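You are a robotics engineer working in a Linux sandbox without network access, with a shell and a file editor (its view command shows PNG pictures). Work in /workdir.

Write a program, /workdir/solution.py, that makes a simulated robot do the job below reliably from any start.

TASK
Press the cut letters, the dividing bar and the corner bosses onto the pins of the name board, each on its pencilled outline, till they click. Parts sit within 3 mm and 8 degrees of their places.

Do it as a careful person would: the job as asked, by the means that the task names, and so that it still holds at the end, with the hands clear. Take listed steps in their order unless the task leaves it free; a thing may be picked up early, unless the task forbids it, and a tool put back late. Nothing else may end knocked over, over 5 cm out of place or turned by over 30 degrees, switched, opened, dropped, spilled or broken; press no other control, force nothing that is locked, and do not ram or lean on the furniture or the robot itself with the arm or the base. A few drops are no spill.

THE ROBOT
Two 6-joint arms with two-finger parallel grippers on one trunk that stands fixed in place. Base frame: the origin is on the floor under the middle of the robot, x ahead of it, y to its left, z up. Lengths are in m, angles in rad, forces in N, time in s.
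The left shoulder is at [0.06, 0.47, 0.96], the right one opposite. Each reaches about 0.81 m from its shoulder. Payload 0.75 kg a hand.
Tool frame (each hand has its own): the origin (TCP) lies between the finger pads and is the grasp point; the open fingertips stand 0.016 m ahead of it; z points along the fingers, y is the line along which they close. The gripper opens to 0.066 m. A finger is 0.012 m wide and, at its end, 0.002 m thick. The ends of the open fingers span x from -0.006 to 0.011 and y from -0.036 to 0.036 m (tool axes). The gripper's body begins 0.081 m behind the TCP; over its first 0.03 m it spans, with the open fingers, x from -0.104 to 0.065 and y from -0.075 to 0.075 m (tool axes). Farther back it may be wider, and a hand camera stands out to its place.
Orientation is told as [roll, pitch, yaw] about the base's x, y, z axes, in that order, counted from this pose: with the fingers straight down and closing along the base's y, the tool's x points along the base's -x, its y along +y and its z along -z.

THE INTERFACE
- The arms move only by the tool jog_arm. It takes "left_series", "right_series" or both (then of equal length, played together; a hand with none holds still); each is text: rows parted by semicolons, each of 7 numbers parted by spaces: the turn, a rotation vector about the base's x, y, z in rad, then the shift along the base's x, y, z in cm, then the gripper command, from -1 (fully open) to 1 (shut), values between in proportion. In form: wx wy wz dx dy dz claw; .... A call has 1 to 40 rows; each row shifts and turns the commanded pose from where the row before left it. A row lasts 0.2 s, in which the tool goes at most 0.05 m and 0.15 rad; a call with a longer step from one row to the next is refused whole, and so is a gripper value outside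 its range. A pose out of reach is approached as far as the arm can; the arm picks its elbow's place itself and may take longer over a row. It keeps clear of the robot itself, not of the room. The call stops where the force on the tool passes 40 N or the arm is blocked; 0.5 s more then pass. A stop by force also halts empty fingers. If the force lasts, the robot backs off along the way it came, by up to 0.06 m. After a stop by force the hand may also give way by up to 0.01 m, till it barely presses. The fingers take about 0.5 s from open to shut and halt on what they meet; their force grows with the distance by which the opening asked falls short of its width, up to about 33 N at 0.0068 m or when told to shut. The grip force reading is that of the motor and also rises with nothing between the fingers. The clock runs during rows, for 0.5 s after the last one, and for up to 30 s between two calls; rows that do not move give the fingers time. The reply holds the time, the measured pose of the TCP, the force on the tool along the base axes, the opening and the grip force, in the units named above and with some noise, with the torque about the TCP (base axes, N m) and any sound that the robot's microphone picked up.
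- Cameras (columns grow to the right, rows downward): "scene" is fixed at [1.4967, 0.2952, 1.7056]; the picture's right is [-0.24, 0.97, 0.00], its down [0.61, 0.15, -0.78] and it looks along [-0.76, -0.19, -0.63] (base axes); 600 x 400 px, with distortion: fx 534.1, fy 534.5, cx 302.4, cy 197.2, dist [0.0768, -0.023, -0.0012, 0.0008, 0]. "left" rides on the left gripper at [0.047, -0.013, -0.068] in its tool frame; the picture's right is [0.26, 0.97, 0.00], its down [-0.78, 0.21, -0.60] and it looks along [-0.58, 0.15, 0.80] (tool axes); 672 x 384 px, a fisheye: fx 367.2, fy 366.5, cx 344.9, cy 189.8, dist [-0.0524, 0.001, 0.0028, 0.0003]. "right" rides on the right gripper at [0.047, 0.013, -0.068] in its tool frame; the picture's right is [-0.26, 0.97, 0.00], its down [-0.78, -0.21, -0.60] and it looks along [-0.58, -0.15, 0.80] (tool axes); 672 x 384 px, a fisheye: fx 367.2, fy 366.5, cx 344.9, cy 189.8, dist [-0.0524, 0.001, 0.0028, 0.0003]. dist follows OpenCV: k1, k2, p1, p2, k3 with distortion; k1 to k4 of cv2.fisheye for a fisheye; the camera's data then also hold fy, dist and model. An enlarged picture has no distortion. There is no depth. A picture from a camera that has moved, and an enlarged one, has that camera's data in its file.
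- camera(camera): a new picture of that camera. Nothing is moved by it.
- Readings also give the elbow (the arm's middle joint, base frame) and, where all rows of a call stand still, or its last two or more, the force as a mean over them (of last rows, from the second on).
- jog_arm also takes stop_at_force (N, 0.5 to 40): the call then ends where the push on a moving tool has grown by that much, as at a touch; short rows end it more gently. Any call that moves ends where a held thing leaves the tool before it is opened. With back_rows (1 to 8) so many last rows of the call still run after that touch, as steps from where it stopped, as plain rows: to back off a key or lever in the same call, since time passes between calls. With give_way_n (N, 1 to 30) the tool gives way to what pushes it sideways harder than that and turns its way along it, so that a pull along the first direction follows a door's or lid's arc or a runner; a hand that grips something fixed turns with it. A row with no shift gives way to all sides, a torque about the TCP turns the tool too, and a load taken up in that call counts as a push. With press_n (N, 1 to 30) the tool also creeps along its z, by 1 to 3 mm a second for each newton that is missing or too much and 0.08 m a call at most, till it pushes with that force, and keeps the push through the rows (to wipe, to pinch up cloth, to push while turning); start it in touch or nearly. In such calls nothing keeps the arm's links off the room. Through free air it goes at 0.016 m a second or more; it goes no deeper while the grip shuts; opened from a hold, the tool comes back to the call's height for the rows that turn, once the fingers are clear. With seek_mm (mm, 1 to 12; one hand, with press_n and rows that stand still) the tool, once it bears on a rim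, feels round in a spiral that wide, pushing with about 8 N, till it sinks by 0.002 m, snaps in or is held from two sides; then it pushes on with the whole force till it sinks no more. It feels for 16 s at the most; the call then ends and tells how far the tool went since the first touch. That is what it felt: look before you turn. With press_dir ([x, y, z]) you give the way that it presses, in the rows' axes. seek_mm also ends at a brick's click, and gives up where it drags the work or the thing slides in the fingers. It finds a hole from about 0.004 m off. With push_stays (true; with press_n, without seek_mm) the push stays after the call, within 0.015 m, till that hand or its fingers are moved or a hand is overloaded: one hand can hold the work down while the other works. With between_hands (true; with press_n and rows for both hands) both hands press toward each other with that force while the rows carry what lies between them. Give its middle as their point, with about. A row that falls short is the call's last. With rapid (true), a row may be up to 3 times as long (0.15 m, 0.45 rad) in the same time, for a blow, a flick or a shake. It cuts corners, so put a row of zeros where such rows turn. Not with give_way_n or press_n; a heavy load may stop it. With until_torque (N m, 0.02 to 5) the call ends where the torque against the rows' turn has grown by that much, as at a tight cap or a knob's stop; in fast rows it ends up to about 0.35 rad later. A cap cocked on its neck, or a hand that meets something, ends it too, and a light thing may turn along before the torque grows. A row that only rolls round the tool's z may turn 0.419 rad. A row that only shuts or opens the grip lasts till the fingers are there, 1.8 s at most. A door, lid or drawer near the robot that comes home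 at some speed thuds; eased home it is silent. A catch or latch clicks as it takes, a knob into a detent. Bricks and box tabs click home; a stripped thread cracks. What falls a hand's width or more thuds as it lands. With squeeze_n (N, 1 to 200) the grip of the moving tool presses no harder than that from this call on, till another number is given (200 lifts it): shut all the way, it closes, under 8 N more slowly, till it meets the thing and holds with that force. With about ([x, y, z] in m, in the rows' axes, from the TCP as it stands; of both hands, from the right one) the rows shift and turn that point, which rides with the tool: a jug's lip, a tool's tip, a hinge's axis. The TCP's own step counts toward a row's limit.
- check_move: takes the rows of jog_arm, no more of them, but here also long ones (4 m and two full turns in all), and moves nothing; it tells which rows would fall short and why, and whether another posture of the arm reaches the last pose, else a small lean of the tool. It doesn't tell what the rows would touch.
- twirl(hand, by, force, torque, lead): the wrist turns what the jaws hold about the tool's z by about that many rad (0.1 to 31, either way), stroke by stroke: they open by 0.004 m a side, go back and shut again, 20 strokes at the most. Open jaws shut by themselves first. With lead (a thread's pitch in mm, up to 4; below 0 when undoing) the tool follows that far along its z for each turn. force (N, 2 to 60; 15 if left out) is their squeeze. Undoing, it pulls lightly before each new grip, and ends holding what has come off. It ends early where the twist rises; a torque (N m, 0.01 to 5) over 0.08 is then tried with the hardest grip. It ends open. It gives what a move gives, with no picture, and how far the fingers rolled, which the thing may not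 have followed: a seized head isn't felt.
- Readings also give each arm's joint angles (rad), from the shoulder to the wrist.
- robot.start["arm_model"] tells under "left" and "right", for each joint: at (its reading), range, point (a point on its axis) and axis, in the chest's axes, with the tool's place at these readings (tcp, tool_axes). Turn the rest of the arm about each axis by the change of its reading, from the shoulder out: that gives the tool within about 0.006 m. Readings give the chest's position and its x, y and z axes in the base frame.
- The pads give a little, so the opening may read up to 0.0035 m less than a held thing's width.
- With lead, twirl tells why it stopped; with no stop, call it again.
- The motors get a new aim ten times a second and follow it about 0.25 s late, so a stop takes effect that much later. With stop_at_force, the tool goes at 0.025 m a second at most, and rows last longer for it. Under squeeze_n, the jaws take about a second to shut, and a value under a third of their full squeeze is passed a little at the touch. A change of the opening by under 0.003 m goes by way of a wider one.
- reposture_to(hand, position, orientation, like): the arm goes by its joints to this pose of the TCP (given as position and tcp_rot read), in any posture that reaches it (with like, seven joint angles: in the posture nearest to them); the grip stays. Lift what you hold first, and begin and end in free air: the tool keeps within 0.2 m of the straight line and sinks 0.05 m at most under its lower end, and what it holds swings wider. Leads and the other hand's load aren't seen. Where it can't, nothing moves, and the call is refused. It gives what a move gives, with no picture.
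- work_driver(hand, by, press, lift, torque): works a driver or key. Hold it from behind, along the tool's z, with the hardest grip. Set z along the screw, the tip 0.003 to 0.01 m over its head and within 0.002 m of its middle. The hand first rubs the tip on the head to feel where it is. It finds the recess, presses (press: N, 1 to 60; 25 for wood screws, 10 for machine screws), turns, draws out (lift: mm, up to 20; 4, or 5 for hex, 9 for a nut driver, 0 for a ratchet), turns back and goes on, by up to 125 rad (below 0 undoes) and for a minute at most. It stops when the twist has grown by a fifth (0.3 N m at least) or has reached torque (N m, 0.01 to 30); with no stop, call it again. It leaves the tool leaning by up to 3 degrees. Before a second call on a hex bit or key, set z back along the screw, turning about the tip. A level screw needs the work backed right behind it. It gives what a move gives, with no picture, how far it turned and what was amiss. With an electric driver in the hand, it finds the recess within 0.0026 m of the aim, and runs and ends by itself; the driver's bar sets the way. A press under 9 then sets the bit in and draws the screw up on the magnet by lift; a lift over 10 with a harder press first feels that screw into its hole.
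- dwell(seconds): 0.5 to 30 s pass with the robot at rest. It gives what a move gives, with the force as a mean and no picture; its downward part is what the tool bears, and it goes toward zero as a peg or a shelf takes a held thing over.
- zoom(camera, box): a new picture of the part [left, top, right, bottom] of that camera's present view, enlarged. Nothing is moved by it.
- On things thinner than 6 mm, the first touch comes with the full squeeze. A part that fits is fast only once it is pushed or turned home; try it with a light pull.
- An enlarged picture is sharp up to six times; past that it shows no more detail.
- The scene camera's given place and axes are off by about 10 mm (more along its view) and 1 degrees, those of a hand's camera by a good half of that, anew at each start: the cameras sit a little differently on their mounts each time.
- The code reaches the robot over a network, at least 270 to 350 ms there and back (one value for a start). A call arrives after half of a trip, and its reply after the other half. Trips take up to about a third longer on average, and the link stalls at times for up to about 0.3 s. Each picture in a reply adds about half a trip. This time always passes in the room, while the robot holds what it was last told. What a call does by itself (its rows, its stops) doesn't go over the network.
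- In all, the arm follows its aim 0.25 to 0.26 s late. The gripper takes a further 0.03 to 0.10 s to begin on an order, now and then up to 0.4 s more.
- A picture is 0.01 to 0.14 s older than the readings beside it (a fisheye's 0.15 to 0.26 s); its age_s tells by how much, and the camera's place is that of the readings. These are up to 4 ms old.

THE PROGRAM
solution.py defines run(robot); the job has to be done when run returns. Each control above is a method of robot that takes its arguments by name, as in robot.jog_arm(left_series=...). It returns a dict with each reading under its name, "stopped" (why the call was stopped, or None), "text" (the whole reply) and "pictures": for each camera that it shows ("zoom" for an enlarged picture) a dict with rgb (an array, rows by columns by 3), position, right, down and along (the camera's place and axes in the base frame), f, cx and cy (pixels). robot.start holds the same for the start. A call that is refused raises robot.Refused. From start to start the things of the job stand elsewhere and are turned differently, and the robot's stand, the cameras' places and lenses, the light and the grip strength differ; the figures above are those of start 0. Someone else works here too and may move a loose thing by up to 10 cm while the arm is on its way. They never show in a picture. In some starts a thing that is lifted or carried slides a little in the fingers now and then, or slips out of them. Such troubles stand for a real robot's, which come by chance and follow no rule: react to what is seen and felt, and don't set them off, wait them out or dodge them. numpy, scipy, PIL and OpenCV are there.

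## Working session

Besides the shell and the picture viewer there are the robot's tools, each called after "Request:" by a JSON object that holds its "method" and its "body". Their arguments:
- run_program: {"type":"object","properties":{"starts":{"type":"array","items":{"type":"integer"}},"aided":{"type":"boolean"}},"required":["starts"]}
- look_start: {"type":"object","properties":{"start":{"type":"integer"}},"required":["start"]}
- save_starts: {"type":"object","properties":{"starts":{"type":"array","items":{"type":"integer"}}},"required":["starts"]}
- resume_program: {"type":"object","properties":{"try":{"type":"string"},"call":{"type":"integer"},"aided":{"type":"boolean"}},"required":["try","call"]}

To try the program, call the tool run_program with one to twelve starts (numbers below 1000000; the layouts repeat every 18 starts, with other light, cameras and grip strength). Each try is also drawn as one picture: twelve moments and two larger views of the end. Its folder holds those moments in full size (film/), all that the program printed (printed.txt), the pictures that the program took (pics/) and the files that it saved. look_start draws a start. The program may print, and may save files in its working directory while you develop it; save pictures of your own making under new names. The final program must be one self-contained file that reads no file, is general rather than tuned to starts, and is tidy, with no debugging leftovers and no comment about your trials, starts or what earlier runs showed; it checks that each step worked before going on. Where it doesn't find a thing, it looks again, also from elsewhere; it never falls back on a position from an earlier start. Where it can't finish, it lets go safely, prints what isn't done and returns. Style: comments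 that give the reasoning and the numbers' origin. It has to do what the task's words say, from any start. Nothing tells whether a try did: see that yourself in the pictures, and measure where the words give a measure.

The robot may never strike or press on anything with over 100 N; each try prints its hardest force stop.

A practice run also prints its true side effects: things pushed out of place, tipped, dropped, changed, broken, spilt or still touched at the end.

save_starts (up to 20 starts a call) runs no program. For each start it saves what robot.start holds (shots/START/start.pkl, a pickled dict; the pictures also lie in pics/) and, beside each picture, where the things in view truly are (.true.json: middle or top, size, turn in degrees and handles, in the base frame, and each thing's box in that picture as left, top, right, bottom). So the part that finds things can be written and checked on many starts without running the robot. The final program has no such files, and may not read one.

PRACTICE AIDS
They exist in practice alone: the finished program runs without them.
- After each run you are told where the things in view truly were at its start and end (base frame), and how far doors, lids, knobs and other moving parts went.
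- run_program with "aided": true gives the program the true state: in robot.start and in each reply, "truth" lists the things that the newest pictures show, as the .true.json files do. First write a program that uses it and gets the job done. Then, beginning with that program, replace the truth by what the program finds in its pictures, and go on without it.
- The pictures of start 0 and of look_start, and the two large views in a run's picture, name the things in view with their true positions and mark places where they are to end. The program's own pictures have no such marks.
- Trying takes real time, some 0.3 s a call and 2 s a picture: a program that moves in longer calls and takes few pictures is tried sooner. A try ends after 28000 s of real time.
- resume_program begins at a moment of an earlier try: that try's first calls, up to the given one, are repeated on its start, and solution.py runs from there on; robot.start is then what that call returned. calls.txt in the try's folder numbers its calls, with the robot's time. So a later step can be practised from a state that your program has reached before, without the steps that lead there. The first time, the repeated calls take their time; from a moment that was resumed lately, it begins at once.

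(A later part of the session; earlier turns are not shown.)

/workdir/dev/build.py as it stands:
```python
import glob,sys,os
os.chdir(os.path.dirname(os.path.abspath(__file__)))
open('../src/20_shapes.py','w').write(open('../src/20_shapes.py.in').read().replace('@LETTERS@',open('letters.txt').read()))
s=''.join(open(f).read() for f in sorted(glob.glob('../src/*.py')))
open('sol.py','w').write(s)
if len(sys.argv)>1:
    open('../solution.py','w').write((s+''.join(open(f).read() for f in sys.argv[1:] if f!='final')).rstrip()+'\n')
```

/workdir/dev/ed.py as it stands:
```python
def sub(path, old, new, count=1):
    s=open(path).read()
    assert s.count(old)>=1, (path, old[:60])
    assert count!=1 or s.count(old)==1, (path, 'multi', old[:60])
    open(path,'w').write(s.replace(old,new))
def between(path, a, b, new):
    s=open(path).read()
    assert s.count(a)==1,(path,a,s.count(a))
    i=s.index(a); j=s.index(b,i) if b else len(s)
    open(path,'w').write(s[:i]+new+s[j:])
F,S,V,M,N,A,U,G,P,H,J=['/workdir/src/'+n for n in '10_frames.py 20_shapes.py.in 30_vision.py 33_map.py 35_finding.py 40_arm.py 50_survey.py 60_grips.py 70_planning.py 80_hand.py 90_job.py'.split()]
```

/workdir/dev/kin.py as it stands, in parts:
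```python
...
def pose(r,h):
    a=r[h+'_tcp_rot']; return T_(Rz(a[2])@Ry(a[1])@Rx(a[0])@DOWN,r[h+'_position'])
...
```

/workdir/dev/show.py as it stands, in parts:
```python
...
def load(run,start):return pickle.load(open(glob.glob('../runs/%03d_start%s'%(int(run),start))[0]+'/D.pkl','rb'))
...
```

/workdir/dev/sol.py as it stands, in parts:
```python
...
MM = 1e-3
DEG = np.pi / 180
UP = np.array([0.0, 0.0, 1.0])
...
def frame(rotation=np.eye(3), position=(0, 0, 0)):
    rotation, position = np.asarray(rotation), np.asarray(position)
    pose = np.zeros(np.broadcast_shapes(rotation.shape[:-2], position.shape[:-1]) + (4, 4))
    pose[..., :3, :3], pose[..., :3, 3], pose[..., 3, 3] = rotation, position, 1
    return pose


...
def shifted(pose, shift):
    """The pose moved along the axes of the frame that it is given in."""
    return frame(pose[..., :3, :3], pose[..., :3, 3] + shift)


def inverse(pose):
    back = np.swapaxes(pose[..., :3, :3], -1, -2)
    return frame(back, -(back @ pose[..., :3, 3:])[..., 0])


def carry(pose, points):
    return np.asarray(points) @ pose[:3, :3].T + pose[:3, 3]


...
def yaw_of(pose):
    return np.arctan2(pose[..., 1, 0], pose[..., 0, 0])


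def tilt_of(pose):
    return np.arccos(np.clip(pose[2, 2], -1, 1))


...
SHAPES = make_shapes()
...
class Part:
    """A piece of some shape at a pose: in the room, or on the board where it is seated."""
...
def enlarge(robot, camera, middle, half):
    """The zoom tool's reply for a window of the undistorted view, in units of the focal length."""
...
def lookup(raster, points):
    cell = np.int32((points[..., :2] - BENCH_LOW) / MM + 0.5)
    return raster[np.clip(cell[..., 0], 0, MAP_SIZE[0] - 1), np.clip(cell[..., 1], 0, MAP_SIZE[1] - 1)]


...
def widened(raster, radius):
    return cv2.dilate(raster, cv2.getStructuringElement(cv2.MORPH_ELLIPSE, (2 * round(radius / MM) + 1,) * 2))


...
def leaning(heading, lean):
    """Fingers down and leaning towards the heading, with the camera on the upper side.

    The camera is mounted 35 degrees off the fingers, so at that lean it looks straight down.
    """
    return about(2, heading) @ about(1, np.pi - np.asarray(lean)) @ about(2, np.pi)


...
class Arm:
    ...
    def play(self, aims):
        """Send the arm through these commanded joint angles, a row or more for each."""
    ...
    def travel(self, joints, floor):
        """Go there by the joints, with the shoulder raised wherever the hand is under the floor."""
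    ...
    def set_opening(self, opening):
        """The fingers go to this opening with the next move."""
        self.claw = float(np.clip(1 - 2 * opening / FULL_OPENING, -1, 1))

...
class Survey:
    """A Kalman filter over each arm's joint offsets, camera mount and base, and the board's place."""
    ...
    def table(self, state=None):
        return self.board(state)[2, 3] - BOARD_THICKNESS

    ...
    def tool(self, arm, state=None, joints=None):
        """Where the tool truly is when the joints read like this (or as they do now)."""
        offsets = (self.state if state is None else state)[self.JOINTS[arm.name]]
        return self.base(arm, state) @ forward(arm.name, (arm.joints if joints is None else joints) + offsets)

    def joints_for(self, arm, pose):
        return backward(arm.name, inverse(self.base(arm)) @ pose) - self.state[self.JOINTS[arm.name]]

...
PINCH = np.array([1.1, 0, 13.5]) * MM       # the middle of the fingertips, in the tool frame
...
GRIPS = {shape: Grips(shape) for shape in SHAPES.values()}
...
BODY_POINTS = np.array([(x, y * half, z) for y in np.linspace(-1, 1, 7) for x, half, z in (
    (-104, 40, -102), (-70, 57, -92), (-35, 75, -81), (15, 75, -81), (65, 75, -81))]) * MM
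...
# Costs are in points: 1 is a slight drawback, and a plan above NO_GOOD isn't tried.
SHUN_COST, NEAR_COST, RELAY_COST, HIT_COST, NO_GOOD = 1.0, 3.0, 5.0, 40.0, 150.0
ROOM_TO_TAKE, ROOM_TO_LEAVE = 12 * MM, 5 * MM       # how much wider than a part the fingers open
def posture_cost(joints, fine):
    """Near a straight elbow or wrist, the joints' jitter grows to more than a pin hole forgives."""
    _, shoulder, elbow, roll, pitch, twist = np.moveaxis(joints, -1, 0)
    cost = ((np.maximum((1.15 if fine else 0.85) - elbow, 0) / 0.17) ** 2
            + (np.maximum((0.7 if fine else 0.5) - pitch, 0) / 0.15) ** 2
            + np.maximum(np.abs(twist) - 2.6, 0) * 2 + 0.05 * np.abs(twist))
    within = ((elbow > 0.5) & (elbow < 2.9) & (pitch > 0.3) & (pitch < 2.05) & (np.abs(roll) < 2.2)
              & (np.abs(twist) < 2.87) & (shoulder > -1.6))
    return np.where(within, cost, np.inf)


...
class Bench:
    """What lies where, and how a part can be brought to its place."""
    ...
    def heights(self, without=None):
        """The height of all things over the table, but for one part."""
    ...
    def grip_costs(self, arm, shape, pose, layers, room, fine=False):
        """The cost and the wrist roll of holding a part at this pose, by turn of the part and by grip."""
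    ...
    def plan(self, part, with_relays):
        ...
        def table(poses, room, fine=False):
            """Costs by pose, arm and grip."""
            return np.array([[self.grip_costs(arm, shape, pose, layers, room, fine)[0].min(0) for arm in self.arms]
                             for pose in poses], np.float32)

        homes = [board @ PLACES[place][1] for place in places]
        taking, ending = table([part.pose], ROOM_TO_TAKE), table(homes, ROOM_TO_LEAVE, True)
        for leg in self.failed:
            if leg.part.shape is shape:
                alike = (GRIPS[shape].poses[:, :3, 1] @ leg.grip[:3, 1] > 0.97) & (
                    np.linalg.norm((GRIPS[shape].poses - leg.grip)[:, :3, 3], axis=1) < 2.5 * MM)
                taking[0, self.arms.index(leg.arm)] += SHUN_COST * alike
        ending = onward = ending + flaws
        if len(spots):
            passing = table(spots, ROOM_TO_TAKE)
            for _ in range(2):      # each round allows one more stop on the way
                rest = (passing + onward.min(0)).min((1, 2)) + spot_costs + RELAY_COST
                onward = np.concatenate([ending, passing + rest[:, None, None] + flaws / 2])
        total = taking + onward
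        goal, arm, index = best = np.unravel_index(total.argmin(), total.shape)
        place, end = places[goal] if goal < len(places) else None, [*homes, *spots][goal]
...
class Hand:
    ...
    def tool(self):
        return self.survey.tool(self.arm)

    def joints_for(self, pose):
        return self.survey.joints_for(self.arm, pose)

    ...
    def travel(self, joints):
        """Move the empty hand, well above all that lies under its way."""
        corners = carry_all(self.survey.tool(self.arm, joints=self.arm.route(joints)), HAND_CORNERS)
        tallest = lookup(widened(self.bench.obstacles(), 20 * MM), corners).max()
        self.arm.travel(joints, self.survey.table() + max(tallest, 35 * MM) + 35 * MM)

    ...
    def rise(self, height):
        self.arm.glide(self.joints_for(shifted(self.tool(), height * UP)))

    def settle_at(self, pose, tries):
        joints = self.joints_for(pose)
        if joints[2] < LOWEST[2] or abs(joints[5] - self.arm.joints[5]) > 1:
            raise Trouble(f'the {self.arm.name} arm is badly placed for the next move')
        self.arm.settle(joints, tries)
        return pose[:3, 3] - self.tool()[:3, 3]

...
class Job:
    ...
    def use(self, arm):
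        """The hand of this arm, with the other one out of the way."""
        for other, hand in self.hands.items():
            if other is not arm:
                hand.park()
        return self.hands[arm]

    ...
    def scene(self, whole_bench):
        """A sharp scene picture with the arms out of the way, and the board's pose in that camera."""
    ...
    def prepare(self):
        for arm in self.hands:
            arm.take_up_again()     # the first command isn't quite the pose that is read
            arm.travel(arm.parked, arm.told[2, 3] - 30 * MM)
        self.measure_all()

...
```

Request:
{"method": "run_program", "body": {"starts": [46,37,43,41]}}

```text
start 46: the program ran to its end; ended at 126 s after 49 calls; force stops 0; side effects: none; picture: runs/025_start46/film.png
truly, at the start (base frame, m): name board middle [0.451, 0.17, 0.75], turned -93.0 degrees; cut letter middle [0.54, -0.31, 0.746], turned 149.0 degrees; cut letter middle [0.525, 0.56, 0.746], turned -177.0 degrees; cut letter middle [0.47, -0.13, 0.746], turned 79.0 degrees; cut letter middle [0.486, -0.055, 0.746], turned -83.0 degrees; cut letter middle [0.629, 0.035, 0.746], turned 115.0 degrees; cut letter middle [0.624, 0.329, 0.747], turned -142.0 degrees; cut letter middle [0.585, 0.404, 0.746], turned 2.0 degrees; cut letter middle [0.408, 0.427, 0.746], turned -11.0 degrees; dividing bar middle [0.47, -0.239, 0.746], turned -3.0 degrees; corner boss middle [0.569, -0.101, 0.748], turned 59.0 degrees; corner boss middle [0.394, -0.042, 0.748], turned 106.0 degrees; corner boss middle [0.384, 0.512, 0.748], turned -74.0 degrees; corner boss middle [0.458, 0.467, 0.748], turned -114.0 degrees; clip jaw middle [0.62, 0.487, 0.754], turned to -0.0 degrees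 (shut 0.0, open 40.0); binder clip middle [0.625, 0.485, 0.748], turned 160.0 degrees
truly, at the end (base frame, m): name board middle [0.451, 0.17, 0.75], turned -93.0 degrees; cut letter middle [0.54, -0.31, 0.746], turned 149.0 degrees; cut letter middle [0.525, 0.56, 0.746], turned -177.0 degrees; cut letter middle [0.47, -0.13, 0.746], turned 79.0 degrees; cut letter middle [0.486, -0.055, 0.746], turned -83.0 degrees; cut letter middle [0.629, 0.035, 0.746], turned 115.0 degrees; cut letter middle [0.624, 0.329, 0.747], turned -142.0 degrees; cut letter middle [0.585, 0.404, 0.746], turned 2.0 degrees; cut letter middle [0.408, 0.427, 0.746], turned -11.0 degrees; dividing bar middle [0.47, -0.239, 0.746], turned -3.0 degrees; corner boss middle [0.569, -0.101, 0.748], turned 59.0 degrees; corner boss middle [0.394, -0.042, 0.748], turned 106.0 degrees; corner boss middle [0.384, 0.512, 0.748], turned -74.0 degrees; corner boss middle [0.458, 0.467, 0.748], turned -114.0 degrees
truly, parts that move: clip jaw turns from 0 (shut) to 40 (open) degrees: -0 at the start, -0 to -0 on the way, -0 at the end
left 0.15 ['1.136/1', '1.153/2', '1.154/6', '1.150/8', '1.154/10'] z 0.853
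left 0.6 ['1.136/-0', '1.145/3', '1.158/3', '1.154/7', '1.154/8'] z 0.851
left 1.0 ['1.130/2', '1.141/3', '1.164/3', '1.180/3', '1.178/4'] z 0.829
right 0.15 ['1.142/1', '1.165/3', '1.185/3', '1.196/3', '1.215/2'] z 0.811
right 0.6 ['1.126/1', '1.143/3', '1.170/2', '1.183/2', '1.199/2'] z 0.817
right 1.0 ['1.140/1', '1.160/2', '1.184/2', '1.198/2', '1.216/3'] z 0.812

start 37: the program ran to its end; ended at 115 s after 48 calls; force stops 0; side effects: none; picture: runs/025_start37/film.png
truly, at the start (base frame, m): name board middle [0.564, 0.143, 0.75], turned -89.0 degrees; cut letter middle [0.554, -0.292, 0.746], turned -121.0 degrees; cut letter middle [0.423, 0.479, 0.746], turned -84.0 degrees; cut letter middle [0.464, -0.268, 0.746], turned 107.0 degrees; cut letter middle [0.53, -0.084, 0.746], turned -94.0 degrees; cut letter middle [0.624, -0.086, 0.746], turned 116.0 degrees; cut letter middle [0.51, 0.53, 0.746], turned 179.0 degrees; cut letter middle [0.656, 0.37, 0.746], turned 83.0 degrees; cut letter middle [0.504, 0.347, 0.746], turned 155.0 degrees; dividing bar middle [0.517, -0.193, 0.746], turned -11.0 degrees; corner boss middle [0.43, -0.125, 0.748], turned 133.0 degrees; corner boss middle [0.425, 0.007, 0.748], turned -59.0 degrees; corner boss middle [0.596, 0.457, 0.748], turned 73.0 degrees; corner boss middle [0.442, 0.553, 0.748], turned -22.0 degrees
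truly, at the end (base frame, m): name board middle [0.564, 0.143, 0.75], turned -89.0 degrees; cut letter middle [0.554, -0.292, 0.746], turned -121.0 degrees; cut letter middle [0.423, 0.479, 0.746], turned -84.0 degrees; cut letter middle [0.464, -0.268, 0.746], turned 107.0 degrees; cut letter middle [0.53, -0.084, 0.746], turned -94.0 degrees; cut letter middle [0.624, -0.086, 0.746], turned 116.0 degrees; cut letter middle [0.51, 0.53, 0.746], turned 179.0 degrees; cut letter middle [0.656, 0.37, 0.746], turned 83.0 degrees; cut letter middle [0.504, 0.347, 0.746], turned 155.0 degrees; dividing bar middle [0.517, -0.193, 0.746], turned -11.0 degrees; corner boss middle [0.43, -0.125, 0.748], turned 133.0 degrees; corner boss middle [0.425, 0.007, 0.748], turned -59.0 degrees; corner boss middle [0.596, 0.457, 0.748], turned 73.0 degrees; corner boss middle [0.442, 0.553, 0.748], turned -22.0 degrees
truly, parts that move: clip jaw turns from 0 (shut) to 40 (open) degrees: -0 at the start, -0 to -0 on the way, -0 at the end
left 0.15 ['1.140/3', '1.163/3', '1.191/2', '1.201/3', '1.212/1'] z 0.812
left 0.6 ['1.130/3', '1.146/3', '1.162/2', '1.181/2', '1.196/2'] z 0.824
left 1.0 ['1.138/1', '1.160/2', '1.172/3', '1.187/2', '1.205/2'] z 0.819
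right 0.15 ['1.134/2', '1.161/2', '1.178/1', '1.199/3', '1.218/2'] z 0.809
right 0.6 ['1.129/2', '1.140/2', '1.167/2', '1.186/2', '1.195/3'] z 0.819
right 1.0 ['1.139/2', '1.156/2', '1.174/2', '1.185/2', '1.197/3'] z 0.815

start 43: the program ran to its end; ended at 118 s after 48 calls; force stops 0; side effects: none; picture: runs/025_start43/film.png
truly, at the start (base frame, m): name board middle [0.503, 0.079, 0.75], turned 94.0 degrees; cut letter middle [0.478, -0.21, 0.746], turned -84.0 degrees; cut letter middle [0.471, 0.515, 0.746], turned 7.0 degrees; cut letter middle [0.548, -0.216, 0.746], turned -79.0 degrees; cut letter middle [0.55, -0.135, 0.746], turned -86.0 degrees; cut letter middle [0.664, -0.098, 0.746], turned -17.0 degrees; cut letter middle [0.424, 0.372, 0.746], turned -63.0 degrees; cut letter middle [0.525, 0.38, 0.746], turned -169.0 degrees; cut letter middle [0.652, 0.346, 0.746], turned -77.0 degrees; dividing bar middle [0.488, -0.332, 0.746], turned -138.0 degrees; corner boss middle [0.451, -0.129, 0.748], turned -23.0 degrees; corner boss middle [0.627, -0.271, 0.748], turned -103.0 degrees; corner boss middle [0.522, 0.29, 0.748], turned -76.0 degrees; corner boss middle [0.552, 0.46, 0.748], turned 103.0 degrees; set square middle [0.693, 0.276, 0.741], turned 102.0 degrees; clip jaw middle [0.67, 0.437, 0.754], turned to -0.0 degrees (shut 0.0, open 40.0)
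truly, at the end (base frame, m): name board middle [0.503, 0.079, 0.75], turned 94.0 degrees; cut letter middle [0.478, -0.21, 0.746], turned -84.0 degrees; cut letter middle [0.471, 0.515, 0.746], turned 7.0 degrees; cut letter middle [0.548, -0.216, 0.746], turned -79.0 degrees; cut letter middle [0.55, -0.135, 0.746], turned -86.0 degrees; cut letter middle [0.664, -0.098, 0.746], turned -17.0 degrees; cut letter middle [0.424, 0.372, 0.746], turned -63.0 degrees; cut letter middle [0.525, 0.38, 0.746], turned -169.0 degrees; cut letter middle [0.652, 0.346, 0.746], turned -77.0 degrees; dividing bar middle [0.488, -0.332, 0.746], turned -138.0 degrees; corner boss middle [0.451, -0.129, 0.748], turned -23.0 degrees; corner boss middle [0.627, -0.271, 0.748], turned -103.0 degrees; corner boss middle [0.522, 0.29, 0.748], turned -76.0 degrees; corner boss middle [0.552, 0.46, 0.748], turned 103.0 degrees
truly, parts that move: clip jaw turns from 0 (shut) to 40 (open) degrees: -0 at the start, -0 to -0 on the way, -0 at the end
left 0.15 ['1.126/2', '1.160/2', '1.184/2', '1.201/3', '1.214/2'] z 0.809
left 0.6 ['1.138/1', '1.158/1', '1.182/3', '1.197/3', '1.216/2'] z 0.812
left 1.0 ['1.129/3', '1.142/2', '1.168/2', '1.180/3', '1.195/2'] z 0.822
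right 0.15 ['1.141/2', '1.159/2', '1.185/2', '1.195/2', '1.199/4'] z 0.820
right 0.6 ['1.136/3', '1.160/2', '1.183/2', '1.200/3', '1.213/2'] z 0.816
right 1.0 ['1.134/2', '1.159/1', '1.180/2', '1.186/3', '1.203/2'] z 0.815

start 41: the program ran to its end; ended at 117 s after 48 calls; force stops 0; side effects: none; picture: runs/025_start41/film.png
truly, at the start (base frame, m): name board middle [0.51, 0.082, 0.75], turned -95.0 degrees; cut letter middle [0.468, -0.229, 0.746], turned -122.0 degrees; cut letter middle [0.543, 0.505, 0.746], turned 94.0 degrees; cut letter middle [0.59, -0.402, 0.746], turned 144.0 degrees; cut letter middle [0.498, -0.136, 0.746], turned -77.0 degrees; cut letter middle [0.634, -0.166, 0.746], turned 82.0 degrees; cut letter middle [0.492, 0.352, 0.746], turned -76.0 degrees; cut letter middle [0.627, 0.307, 0.746], turned -12.0 degrees; cut letter middle [0.432, 0.354, 0.746], turned 95.0 degrees; dividing bar middle [0.506, -0.302, 0.746], turned -8.0 degrees; corner boss middle [0.429, -0.119, 0.748], turned -97.0 degrees; corner boss middle [0.42, -0.161, 0.748], turned -173.0 degrees; corner boss middle [0.586, 0.372, 0.748], turned -143.0 degrees; corner boss middle [0.69, 0.379, 0.748], turned 130.0 degrees
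truly, at the end (base frame, m): name board middle [0.51, 0.082, 0.75], turned -95.0 degrees; cut letter middle [0.468, -0.229, 0.746], turned -122.0 degrees; cut letter middle [0.543, 0.505, 0.746], turned 94.0 degrees; cut letter middle [0.59, -0.402, 0.746], turned 144.0 degrees; cut letter middle [0.498, -0.136, 0.746], turned -77.0 degrees; cut letter middle [0.634, -0.166, 0.746], turned 82.0 degrees; cut letter middle [0.492, 0.352, 0.746], turned -76.0 degrees; cut letter middle [0.627, 0.307, 0.746], turned -12.0 degrees; cut letter middle [0.432, 0.354, 0.746], turned 95.0 degrees; dividing bar middle [0.506, -0.302, 0.746], turned -8.0 degrees; corner boss middle [0.429, -0.119, 0.748], turned -97.0 degrees; corner boss middle [0.42, -0.161, 0.748], turned -173.0 degrees; corner boss middle [0.586, 0.372, 0.748], turned -143.0 degrees; corner boss middle [0.69, 0.379, 0.748], turned 130.0 degrees
truly, parts that move: clip jaw turns from 0 (shut) to 40 (open) degrees: -0 at the start, -0 to -0 on the way, -0 at the end
left 0.15 ['1.141/3', '1.161/3', '1.173/1', '1.185/2', '1.206/2'] z 0.811
left 0.6 ['1.134/4', '1.151/3', '1.172/3', '1.183/4', '1.196/4'] z 0.824
left 1.0 ['1.129/2', '1.155/1', '1.178/2', '1.191/4', '1.213/4'] z 0.812
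right 0.15 ['1.139/2', '1.160/2', '1.181/3', '1.200/3', '1.213/2'] z 0.811
right 0.6 ['1.131/2', '1.149/3', '1.161/3', '1.179/3', '1.202/3'] z 0.821
right 1.0 ['1.138/1', '1.160/2', '1.171/4', '1.191/2', '1.216/2'] z 0.813
```

View /workdir/runs/025_start46/film.png

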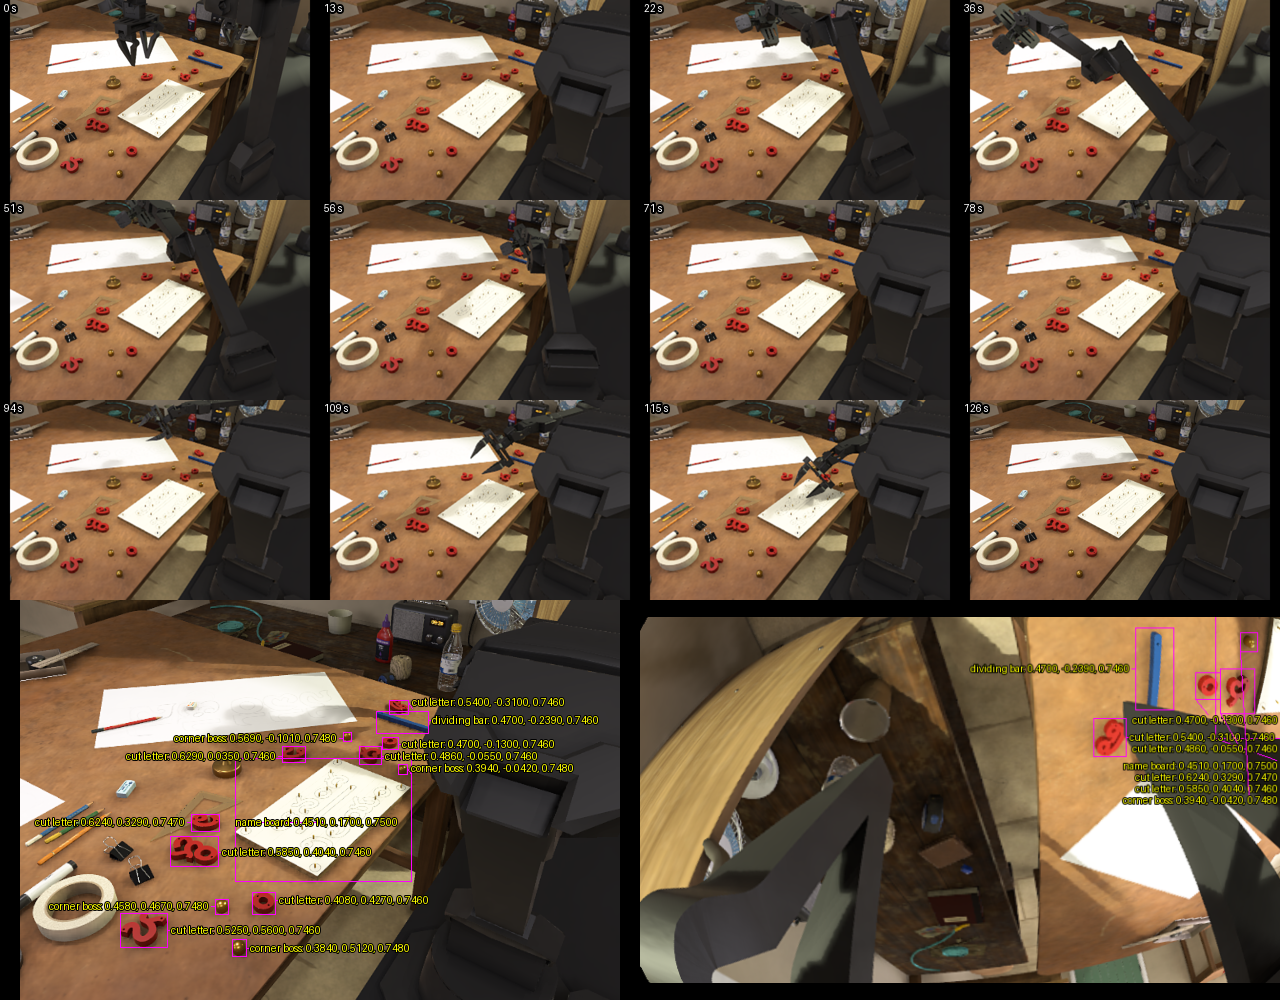

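```bash
cd /workdir/dev; python3 - <<'E'
from ed import *
sub(P,'''    """Near a straight elbow or wrist, the joints' jitter grows to more than a pin hole forgives."""
''','''    """Near a straight elbow or wrist, the joints' jitter grows to more than a pin hole forgives.

    The shoulder's range ends at 1.22 rad, but it can bind from 1.15 on, and pressing needs room.
    """
''')
sub(P,'''            + np.maximum(np.abs(twist) - 2.6, 0) * 2''','''            + (np.maximum(shoulder - 1.1, 0) / 0.03) ** 2
            + np.maximum(np.abs(twist) - 2.6, 0) * 2''')
sub(P,"& (shoulder > -1.6))","& (np.abs(shoulder) < 1.205))")
sub(P,"= 1.0, 3.0, 5.0, 40.0, 150.0","= 2.0, 3.0, 5.0, 40.0, 150.0")
sub(P,'''                taking[0, self.arms.index(leg.arm)] += SHUN_COST * alike
''','''                unmoved = np.linalg.norm((leg.start - part.pose)[:3, 3]) < 20 * MM
                taking[0, self.arms.index(leg.arm)] += SHUN_COST * alike + SHUN_COST * unmoved
''')
E
python3 build.py; (python3 p6.py "range(18,27)" > /tmp/a.txt & python3 p6.py "range(27,36)" > /tmp/b.txt; wait); cat /tmp/a.txt /tmp/b.txt | sed 's/{n[0-9]*}//g; s/{s1.0[0-9]}//g'
```

```text
18  r:ni>7B l:ni=1{tilt 8} SLIDE[-23.  12.] r:aa>8B l:aa=1{tilt 14} l:la=0 l:ya=1 l:o=2(e0.9){tilt 17} r:da=3(e1.0) l:na=6(e0.9){tilt 23} FAIL:o r:bar>9L l:bar=1 r:boss=0 l:boss=0 l:boss=1{s1.10} r:boss=1(e1.0) 8s
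19  r:aa>6T r:ni>8T{tilt 3} r:da>9T{tilt 9} l:o=0 r:o>6T l:la=0 l:o=1 l:aa=1 l:ya>7T l:ya=0 l:na=2 SLIDE[-14.  30.] l:ni=3{s1.12} l:da=2(e1.0) SLIDE[-9. -7.] r:bar>5T l:bar=0 SLIDE[  0. -46.] l:boss=0 r:boss=0 l:boss=0 r:boss=15(e0.7)(S1.18){sw1.15} 14s
20  r:ni>6T r:aa>7T r:da>7T l:o=0 r:o=0 l:la=1 l:ya=1 l:aa=1 l:na=2 SLIDE[-14.  30.] l:da=3 l:ni=3 r:bar>5T l:bar=0 l:boss=0 l:boss=0 r:boss=0 l:boss=3(e0.9)(S1.08) 16s
21  r:aa>6T l:la=0 l:o=0 l:ya=0 l:aa=1 l:na=1 r:o>5T l:o=0 r:da=5(e0.9) l:ni=3 r:bar>5T l:bar=0 l:boss=0 l:boss=0 l:boss=0 r:boss=1(e1.0) 17s
22  r:ni>8B l:ni=1 SLIDE[-23.  12.] r:aa>8B l:aa=1{s1.10} r:da>11T l:o=0 r:o>7B l:o=1(e1.0) l:ya=1 l:la>6T l:la=0 l:na>8T l:na=2(e1.0){tilt 5} l:da>12T l:da=6(e0.9)(S1.08) SLIDE[  0. -35.] r:bar>10L l:bar=2(e1.0) l:boss=0 r:boss=0 l:boss=0 r:boss=3(e0.9) 16s
23  r:aa>7B l:aa=1 r:ni>8B{s1.10} l:ni=1 l:o=0 r:o=6(e0.8)(S1.12) l:la=0 l:ya=1 l:na=2 r:da=3(e1.0) r:bar=8(e0.9)(S1.09){tilt 10} l:boss=0 r:boss=0 l:boss=0 r:boss=1 11s
24  r:ni>7B l:ni=1 SLIDE[-23.  12.] l:o=0 r:o=0 l:la=0 l:ya=1 r:aa>6T l:aa=1{s1.10} l:na=4(e0.9) r:da>8T{s1.10} l:da=2 r:bar>6T l:bar=0{s1.10} l:boss=0 r:boss=0{s1.10} l:boss=0{s1.10} r:boss=2(e1.0) 14s
25  r:o>6B l:o=0 SLIDE[-23. -12.] r:da>7B l:da=1 l:o=0 l:ya=0 l:na=1 r:aa=1 r:ni>8T r:ni=1 l:la=2(e1.0) r:bar=5(e0.8)(S1.11){tilt 3} l:boss=0{s1.10} l:boss=0 r:boss=0 r:boss=1 10s
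26  r:aa>8B l:aa=1 SLIDE[-23. -12.] r:ni>9B{s1.12} l:ni=1 r:o=0 l:la=0 l:ya=1 l:o=1 l:na>7T l:na=2 r:da=4(e1.0) r:bar>8B l:bar=0 l:boss=0 r:boss=0 l:boss=0 r:boss=1(e1.0) 11s
27  r:ni>7B l:ni=1 SLIDE[-23.  12.] r:aa>6T l:o=0 r:o>6B l:o=0 l:la=0 l:ya=1 l:aa=1 l:na=2 r:da>7T l:da=2 r:bar>6T{s1.10} l:bar=1{s1.10} l:boss=0 r:boss=0 l:boss=0{s1.10} r:boss=3(e0.9)(S1.08) 13s
28  r:aa>6T l:o=0 r:o=0 l:la=1 l:ya=1 l:aa=1 l:da=1{s1.11} l:na=1 FAIL:ni r:bar>5T l:bar=0 l:boss=0 l:boss=0 r:boss=0 r:boss=2(e1.0) 12s
29  r:aa>8B{tilt 17} l:aa=1{s1.10} SLIDE[-23. -23.] r:ni>8B l:ni=1 l:la=0 l:o=1 r:o=1{tilt 9} l:na=2 l:ya>6T l:ya=1 r:da=6(e0.8)(S1.12) r:bar>9L l:bar=0 l:boss=0 r:boss=0 l:boss=0 r:boss=7(e0.9)(S1.09){s1.14} 10s
30  r:aa>6T l:la=0 l:o=0 r:o>5T l:o=0 l:ya=1 l:aa=1 l:na=1 r:da=3(e0.9) l:ni=3 r:bar>5T l:bar=0 l:boss=0 l:boss=0 r:boss=0 FAIL:boss 15s
31  r:aa>7B l:aa=1 SLIDE[-23. -23.] r:ni>7B l:ni=1 l:o=0 l:la=0 l:ya=1 r:da=1{tilt 6} l:na=2 r:o=4(e0.9)(S1.10){tilt 4} r:bar=6(e1.0){tilt 20} l:boss=0 r:boss=0 l:boss=0 r:boss=1 7s
32  r:ni>7T r:aa>6T{s1.10} r:o=0 l:la=0 l:na=1 l:o=1{tilt 5} l:aa=1 l:ya=1 l:da=1 l:ni=6{s1.14} r:bar>5T l:bar=0 l:boss=0 r:boss=0 l:boss=0 r:boss=1(e1.0) 15s
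33  r:ni>9B{s1.11} l:ni=1 SLIDE[-23.  12.] r:aa>8B l:aa=2 r:da>12T r:o=0 l:la=0 l:ya>6T l:ya=0 l:o=2(e1.0) l:na>9T{s1.11} l:na=3(e1.0) r:da=14(e0.7)(S1.17){sw1.14} r:bar>7T l:bar=2(e1.0) SLIDE[  0. -35.] l:boss=0 r:boss=0 l:boss=1 r:boss=3(e0.9) 12s
34  r:ni>7T r:aa>6T l:o=0 r:o>5T l:o=0 l:la=0 l:ya=1 l:aa=1 l:na=2 SLIDE[-14.  30.] l:da=2 l:ni=2 r:bar>5T l:bar=0 l:boss=0 l:boss=0 r:boss=0 l:boss=4(e0.9)(S1.10) 16s
35  r:aa>6T l:o=0 l:la=0 l:o=0 l:ya=0 l:aa=1 l:da=1 l:na=1 l:ni=9{s1.15} r:bar>5T l:bar=0{s1.10} l:boss=0 l:boss=0 r:boss=0 l:boss=1{s1.10} 15s
```

```bash
cd /workdir/dev; cat > p7.py <<'E'
import pickle,sys,time
from sol import *
np.set_printoptions(suppress=True,linewidth=200,precision=3)
class A:
    def __init__(s,n):s.name=n
for n in range(18,36):
    B,F,H,_,top=pickle.load(open('maps/map%d.pkl'%n,'rb'))
    sv=Survey(None);sv.state[sv.BOARD]=*B[:3,3],yaw_of(B);b=Bench(sv,[A('left'),A('right')])
    b.loose=[Part(SHAPES[k],p) for k,p in F];b.clutter=np.float32(H);b.table_top=np.float32(top)
    for part in b.loose:
        h=b.heights(part);layers=[widened(h,MM),widened(h,4*MM)]
        c=[b.grip_costs(a,part.shape,part.pose,layers,ROOM_TO_TAKE)[0].min() for a in b.arms]
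        c0=[b.grip_costs(a,part.shape,part.pose,None,ROOM_TO_TAKE)[0].min() for a in b.arms]
        if min(c)>0.5:
            qs=[]
            for a in b.arms:
                q=sv.joints_for(a,part.pose@GRIPS[part.shape].poses);ok=(q[:,2]>0.5)&(np.abs(q[:,5])<2.87)
                qs.append(q[ok][q[ok,1].argmin()] if ok.any() else None)
            print(n,part.shape.name,part.pose[:3,3],'board z %.3f'%B[2,3],np.array(c),np.array(c0),qs)
E
python3 p7.py
```

```text
18 o [ 0.724 -0.199  0.739] board z 0.752 [inf inf] [inf inf] [None, None]
28 ni [0.629 0.036 0.739] board z 0.752 [inf inf] [inf inf] [array([0.603, 1.213, 0.687, 0.291, 0.602, 2.703]), None]
29 boss [ 0.653 -0.085  0.739] board z 0.752 [  inf 2.485] [  inf 2.485] [None, None]
30 boss [0.614 0.001 0.739] board z 0.752 [inf inf] [inf inf] [None, None]
```

```bash
cd /workdir; cat src/20_shapes.py.in | cut -c1-170; python3 - <<'E'
import json,glob,numpy as np
R=[]
for s in range(18):
    f=glob.glob(f'/workdir/shots/{s}/pics/*scene.true.json') or glob.glob(f'/workdir/shots/{s}/*scene*.true.json')
    d=json.load(open(f[0]))
    d=d if isinstance(d,list) else d.get('things',d)
    for t in d:
        if any(k in t['name'] for k in ('letter','boss','bar')):
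            p=np.array(t.get('middle'))
            R.append((min(np.hypot(p[0]-.06,p[1]-y) for y in (.47,-.47)),s,t['name'],p[:2]))
R.sort(key=lambda r:-r[0])
for r in R[:14]:print('%.3f'%r[0],*r[1:])
E
```

```text
# ---------------------------------------------------------------------------------------------
# The drawing of the name board and its parts, measured from enlarged pictures of the pencilled
# outlines and pins, scaled by the board's 320 x 190 mm. The board's frame lies in the middle of its
# top face, x along the writing; a part's frame lies in the middle of its underside.
# ---------------------------------------------------------------------------------------------

BOARD_HALF = np.array([160, 95]) * MM
BOARD_THICKNESS = 12 * MM
PART_HEIGHT = 12 * MM
PIN_HEIGHT, PIN_RADIUS = 9.5 * MM, 1.5 * MM

# Pin holes in mm; outlines in tenths of a mm, the outer one anticlockwise, inner ones clockwise.
@LETTERS@
# Which shape belongs where on the board (mm).
LAYOUT = [('aa', -81.4, 39.1), ('na', -17.3, 47.0), ('o', 34.5, 36.6), ('da', 85.9, 47.0),
          ('ni', -101.0, -47.5), ('la', -41.1, -54.9), ('ya', 38.3, -47.1), ('o', 109.3, -57.4),
          ('bar', 0, 0),
          ('boss', -146, 80), ('boss', 146, 80), ('boss', -146, -80), ('boss', 146, -80)]

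# Kinds of edge, by what lies on their two sides.
PENCIL, BOARD_RIM, RED, BLUE, BRASS, FINGER, CREASE = range(7)


def ellipse(a, b, count=72):
    angles = np.arange(count) * 2 * np.pi / count
    return np.c_[a * np.cos(angles), b * np.sin(angles)]


def trace(loops, spacing=MM):
    """Evenly spaced points on closed loops, and the tangents there, at height zero."""
    rows = []
    for loop in loops:
        loop = np.vstack([loop, loop[:1]])
        length = np.r_[0, np.cumsum(np.linalg.norm(np.diff(loop, axis=0), axis=1))]
        at = np.linspace(0, length[-1], max(8, round(length[-1] / spacing)), endpoint=False)
        here, ahead, behind = (
            np.column_stack([np.interp((at + d) % length[-1], length, loop[:, 0]),
                             np.interp((at + d) % length[-1], length, loop[:, 1]), 0 * at])
            for d in (0, spacing / 3, -spacing / 3))
        rows.append(np.c_[here, unit(ahead - behind)])
    return np.vstack(rows)


def of_kind(rows, kind, height=0.0):
    return np.c_[rows[:, :2], rows[:, 2] + height, rows[:, 3:6], np.full(len(rows), kind)]


def silhouette(corners, eye, kind):
    """The outline of the convex body with these corners, as seen from the eye."""
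    ahead = unit(corners.mean(0) - eye)
    side = unit(np.cross(ahead, (0.6, 0.8, 0.01)))
    rays = (corners - eye) @ np.column_stack([side, np.cross(ahead, side), ahead])
    hull = corners[cv2.convexHull(np.float32(rays[:, :2] / rays[:, 2:] * 1e3), clockwise=True,
                                  returnPoints=False)[:, 0]]
    sides = np.roll(hull, -1, 0) - hull
    across = sides - np.outer(sides @ ahead, ahead)
    length = np.r_[0, np.cumsum(np.linalg.norm(across, axis=1) + 1e-9)]
    at = np.arange(0.3 * MM, length[-1], 0.7 * MM)
    index = np.searchsorted(length, at) - 1
    share = (at - length[index]) / np.diff(length)[index]
    return of_kind(np.c_[hull[index] + sides[index] * share[:, None], unit(sides[index])], kind)


class Shape:
    """A flat part with upright walls. `turns` are the turns that leave it as it is."""
    CELL = 0.25 * MM
    height = PART_HEIGHT

    def __init__(self, name, loops, holes, kind, turns=(0.0,)):
        self.name, self.loops, self.kind, self.turns = name, loops, kind, turns
        self.holes = np.c_[np.array(holes) * MM, np.zeros(len(holes))]
        self.outline = trace(loops)
        self.hole_rims = trace([hole[:2] + ellipse(1.7 * MM, -1.7 * MM) for hole in self.holes])
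        self.corners = np.vstack([self.outline[:, :3], self.outline[:, :3] + self.height * UP])
        self.radius = np.linalg.norm(loops[0], axis=1).max()
        self.lever = max(np.linalg.norm(self.holes, axis=1).max(), 3 * MM)
        self.half = np.abs(loops[0]).max(0) + 25 * MM
        solid = np.zeros(np.int32(2 * self.half / self.CELL)[::-1], np.uint8)
        cv2.fillPoly(solid, [np.int32((loop + self.half) / self.CELL * 16) for loop in loops],
                     1, shift=4)
        self.distances = (ndimage.distance_transform_edt(1 - solid)
                          - ndimage.distance_transform_edt(solid)) * self.CELL
        inner = self.outline[::4, :3] + np.cross(UP, self.outline[::4, 3:]) * 5 * MM
        self.underside = np.vstack([self.outline[::4, :3], inner[self.distance(inner) < 0][::2]])

    def distance(self, points):
        """Distance from the outline in plan, below zero inside; about 25 mm at the most."""
        cell = np.int32((points[..., :2] + self.half) / self.CELL + 0.5)
        rows, columns = self.distances.shape
        return self.distances[np.clip(cell[..., 1], 0, rows - 1),
                              np.clip(cell[..., 0], 0, columns - 1)]

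    def hides(self, points, eye, margin=0.7 * MM):
        """Which of the points lie behind the part, seen from the eye (all in the part's frame)."""
        hidden = np.zeros(len(points), bool)
        for height in np.linspace(0, self.height, 7):
            share = (height - points[:, 2]) / (eye[2] - points[:, 2])
            crossing = points + (eye - points) * share[:, None]
            hidden |= (share > 1e-3) & (self.distance(crossing) < margin)
        return hidden

    def edges(self, eye):
        """Walls that face the eye end at their foot and show a crease on top; others end on top.

        Within 15 degrees of edge-on, a glossy wall only mirrors the ground, so it doesn't count.
        """
        points, tangents = self.outline[:, :3], self.outline[:, 3:]
        facing = (np.cross(tangents, UP) * unit(eye - points)).sum(1) > np.sin(15 * DEG)
        wall = self.outline[facing]
        return np.vstack([of_kind(self.outline[~facing], self.kind, self.height),
                          of_kind(wall[~self.hides(wall[:, :3], eye, -0.3 * MM)], self.kind),
                          of_kind(np.vstack([wall, self.hole_rims]), CREASE, self.height)])

    def model(self, pose):
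        return self.edges(inverse(pose)[:3, 3])


class Boss(Shape):
    """A brass cylinder with a domed top and a blind hole below."""
    height = 17 * MM
    # Radius and height of rings on it. It is 19 mm across, but its colour ends a little inside.
    PROFILE = np.array([(9.25, 0), (9.25, 10), (8.9, 12.1), (7.8, 13.9), (6.1, 15.4), (3.6, 16.5),
                        (0.5, 17)]) * MM

    def __init__(self):
        super().__init__('boss', [ellipse(9.5 * MM, 9.5 * MM)], [(0, 0)], BRASS,
                         np.arange(0, 360, 5) * DEG)
        self.corners = np.vstack([np.c_[ellipse(r, r, 48), np.full(48, z)]
                                  for r, z in self.PROFILE])

    def edges(self, eye):
        """Seen from above, its wall only mirrors the ground and the dome makes the outline."""
        from_above = unit(eye)[2] > np.cos(22 * DEG)
        return silhouette(self.corners[48:] if from_above else self.corners, eye, BRASS)


def make_shapes():
    shapes = {}
    for name, letter in LETTERS.items():
        loops = [np.array([pair.split(',') for pair in loop.split()], float) * 0.1 * MM
                 for loop in letter['loops']]
        shapes[name] = Shape(name, loops, letter['holes'], RED)
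    ring = [ellipse(18.55 * MM, 16.45 * MM), ellipse(7.9 * MM, -7 * MM)]
    shapes['o'] = Shape('o', ring, [(-13.26, 0), (13.26, 0)], RED, (0.0, np.pi))
    corner = ellipse(5 * MM, 5 * MM, 32)        # the bar is 190 x 12 mm with rounded corners
    bar = np.vstack([corner[np.arange(8 * k, 8 * k + 9) % 32] + np.array([x, y]) * MM
                     for k, (x, y) in enumerate([(90, 1), (-90, 1), (-90, -1), (90, -1)])])
    shapes['bar'] = Shape('bar', [bar], [(-80, 0), (80, 0)], BLUE, (0.0, np.pi))
    shapes['boss'] = Boss()
    return shapes


SHAPES = make_shapes()
BAR, BOSS = SHAPES['bar'], SHAPES['boss']
PLACES = [(SHAPES[name], level(x * MM, y * MM)) for name, x, y in LAYOUT]
PINS = np.vstack([carry(home, shape.holes) for shape, home in PLACES])
BOARD_CORNERS = BOARD_HALF * [(-1, -1), (1, -1), (1, 1), (-1, 1)]


def moved(edges, pose):
    return np.c_[carry(pose, edges[:, :3]), edges[:, 3:6] @ pose[:3, :3].T, edges[:, 6]]


BOARD_EDGES = np.vstack([of_kind(trace([BOARD_CORNERS], 1.5 * MM), BOARD_RIM)]
                        + [moved(of_kind(shape.outline, PENCIL), home) for shape, home in PLACES])


class Part:
    """A piece of some shape at a pose: in the room, or on the board where it is seated."""

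    def __init__(self, shape, pose):
        self.shape, self.pose = shape, pose

    def outlines(self):
        return [carry(self.pose, np.c_[loop, np.zeros(len(loop))]) for loop in self.shape.loops]


def over_board(board, point):
    return (np.abs(carry(inverse(board), point)[:2]) < BOARD_HALF).all()


def board_model(seated, in_front=()):
    """The board's edges with parts seated on it; parts in front (camera's frame) hide some."""
    def model(pose):
        eye = inverse(pose)[:3, 3]
        edges = [BOARD_EDGES] + [moved(part.shape.model(pose @ part.pose), part.pose) for part in seated]
        owner = np.repeat(np.arange(-1, len(seated)), [len(rows) for rows in edges])
        edges = np.vstack(edges)
        keep = np.ones(len(edges), bool)
        for index, part in enumerate([*seated, *in_front]):
            back = inverse(part.pose) @ (np.eye(4) if index < len(seated) else pose)
            keep &= (owner == index) | ~part.shape.hides(carry(back, edges[:, :3]), carry(back, eye))
        return edges[keep]
    return model

Traceback (most recent call last):
  File "<stdin>", line 10, in <module>
  File "<stdin>", line 10, in <genexpr>
IndexError: too many indices for array: array is 0-dimensional, but 1 were indexed
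```

```bash
cd /workdir; python3 - <<'E'
import json,glob,numpy as np
R=[]
for s in range(18):
    f=glob.glob(f'/workdir/shots/{s}/pics/*scene.true.json') or glob.glob(f'/workdir/shots/{s}/*scene*.true.json')
    d=json.load(open(f[0]))
    d=d if isinstance(d,list) else d.get('things',d)
    if s==0: print(d[1])
    for t in d:
        if t['name'] in ('cut letter','corner boss','dividing bar'):
            p=np.array([v for k,v in t.items() if 'middle' in k][0])
            R.append((min(np.hypot(p[0]-.06,p[1]-y) for y in (.47,-.47)),s,t['name'],p[:2]))
R.sort(key=lambda r:-r[0])
for r in R[:14]:print('%.3f'%r[0],*r[1:])
E
```

```text
{'name': 'cut letter', 'centre': [0.716, -0.356, 0.746], 'size': [0.06, 0.036, 0.012], 'yaw': 5.0, 'tilt': 0, 'foot_top_z': [0.74, 0.752], 'box': [93, 262, 115, 285]}Traceback (most recent call last):
  File "<stdin>", line 10, in <module>
IndexError: list index out of range
```

```bash
cd /workdir; python3 - <<'E'
import json,glob,numpy as np
R=[]
for s in range(18):
    f=glob.glob(f'/workdir/shots/{s}/pics/*scene.true.json') or glob.glob(f'/workdir/shots/{s}/*scene*.true.json')
    d=json.load(open(f[0]))
    d=d if isinstance(d,list) else d.get('things',d)
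    for t in d:
        if t['name'] in ('cut letter','corner boss','dividing bar'):
            p=np.array(t['centre'])
            R.append((min(np.hypot(p[0]-.06,p[1]-y) for y in (.47,-.47)),s,t['name'],p[:2],t['size']))
R.sort(key=lambda r:-r[0])
for r in R[:14]:print('%.3f'%r[0],*r[1:])
E
```

```text
0.727 12 corner boss [0.616 0.002] [0.019, 0.019, 0.017]
0.718 0 cut letter [ 0.725 -0.198] [0.037, 0.032, 0.012]
0.716 10 cut letter [0.629 0.035] [0.052, 0.051, 0.012]
0.709 7 cut letter [ 0.664 -0.098] [0.052, 0.051, 0.012]
0.707 11 corner boss [ 0.653 -0.085] [0.019, 0.019, 0.017]
0.706 17 cut letter [0.625 0.046] [0.052, 0.051, 0.012]
0.694 15 cut letter [ 0.669 -0.137] [0.052, 0.051, 0.012]
0.691 0 corner boss [0.682 0.17 ] [0.019, 0.019, 0.017]
0.690 15 cut letter [0.739 0.345] [0.052, 0.052, 0.012]
0.690 6 cut letter [ 0.652 -0.115] [0.051, 0.052, 0.012]
0.684 11 cut letter [ 0.675 -0.17 ] [0.037, 0.032, 0.012]
0.682 1 cut letter [ 0.624 -0.086] [0.052, 0.051, 0.012]
0.679 2 cut letter [ 0.619 -0.085] [0.06, 0.036, 0.012]
0.677 8 cut letter [ 0.638 -0.117] [0.052, 0.051, 0.012]
```

```bash
cd /workdir/dev; cat > x_probe.py <<'E'
def run(robot):
    np.set_printoptions(suppress=True, linewidth=220, precision=1)
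    job = Job(robot); job.prepare()
    arm = job.bench.arms[1]; hand = job.use(arm); b = job.bench
    layer = widened(b.heights(), 12 * MM)
    for lean in (54, 60):
        best = None
        for x in np.arange(0.45, 0.7, 0.01):
            for y in np.arange(-0.45, 0.0, 0.01):
                for side in (-0.6, -0.4, 0.4, 0.6):
                    rot = leaning(np.arctan2(y + 0.47, x - 0.06) + side, lean * DEG)
                    pose = frame(rot, np.array([x, y, job.survey.table() + 0.055]) - rot @ PINCH)
                    pts = carry(pose, np.vstack([BODY_POINTS[0::5], PINCH]))
                    if lookup(layer, pts).max() > 0 or lookup(b.table_top, pts).min() < 1: continue
                    c = posture_cost(hand.joints_for(pose), True)
                    if best is None or c < best[0]: best = c, pose
        print(lean, best[0], best[1][:3, 3] * 1e3)
        arm.set_opening(0.03); hand.travel(hand.joints_for(shifted(best[1], 0.03 * UP))); hand.settle_at(best[1], 3)
        for i in range(24):
            arm.play([arm.aim + hand.joints_for(shifted(hand.tool(), -2 * MM * UP)) - arm.joints])
            t = hand.tool()
            print('pinch %.1f bracket %.1f lean %.1f' % ((carry(t, PINCH)[2] - job.survey.table()) / MM, (carry(t, BODY_POINTS)[:, 2].min() - job.survey.table()) / MM, 180 - tilt_of(t) / DEG), arm.force)
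            if arm.force[2] > 9: break
        enlarge(robot, 'scene', tuple((carry(inverse(job.survey.scene_camera), carry(t, np.array([-0.05, 0, -0.06])))[:2] / carry(inverse(job.survey.scene_camera), t[:3, 3])[2])), 0.14)
        hand.rise(0.05)
E
python3 build.py x_probe.py
```

```text
(no output)
```

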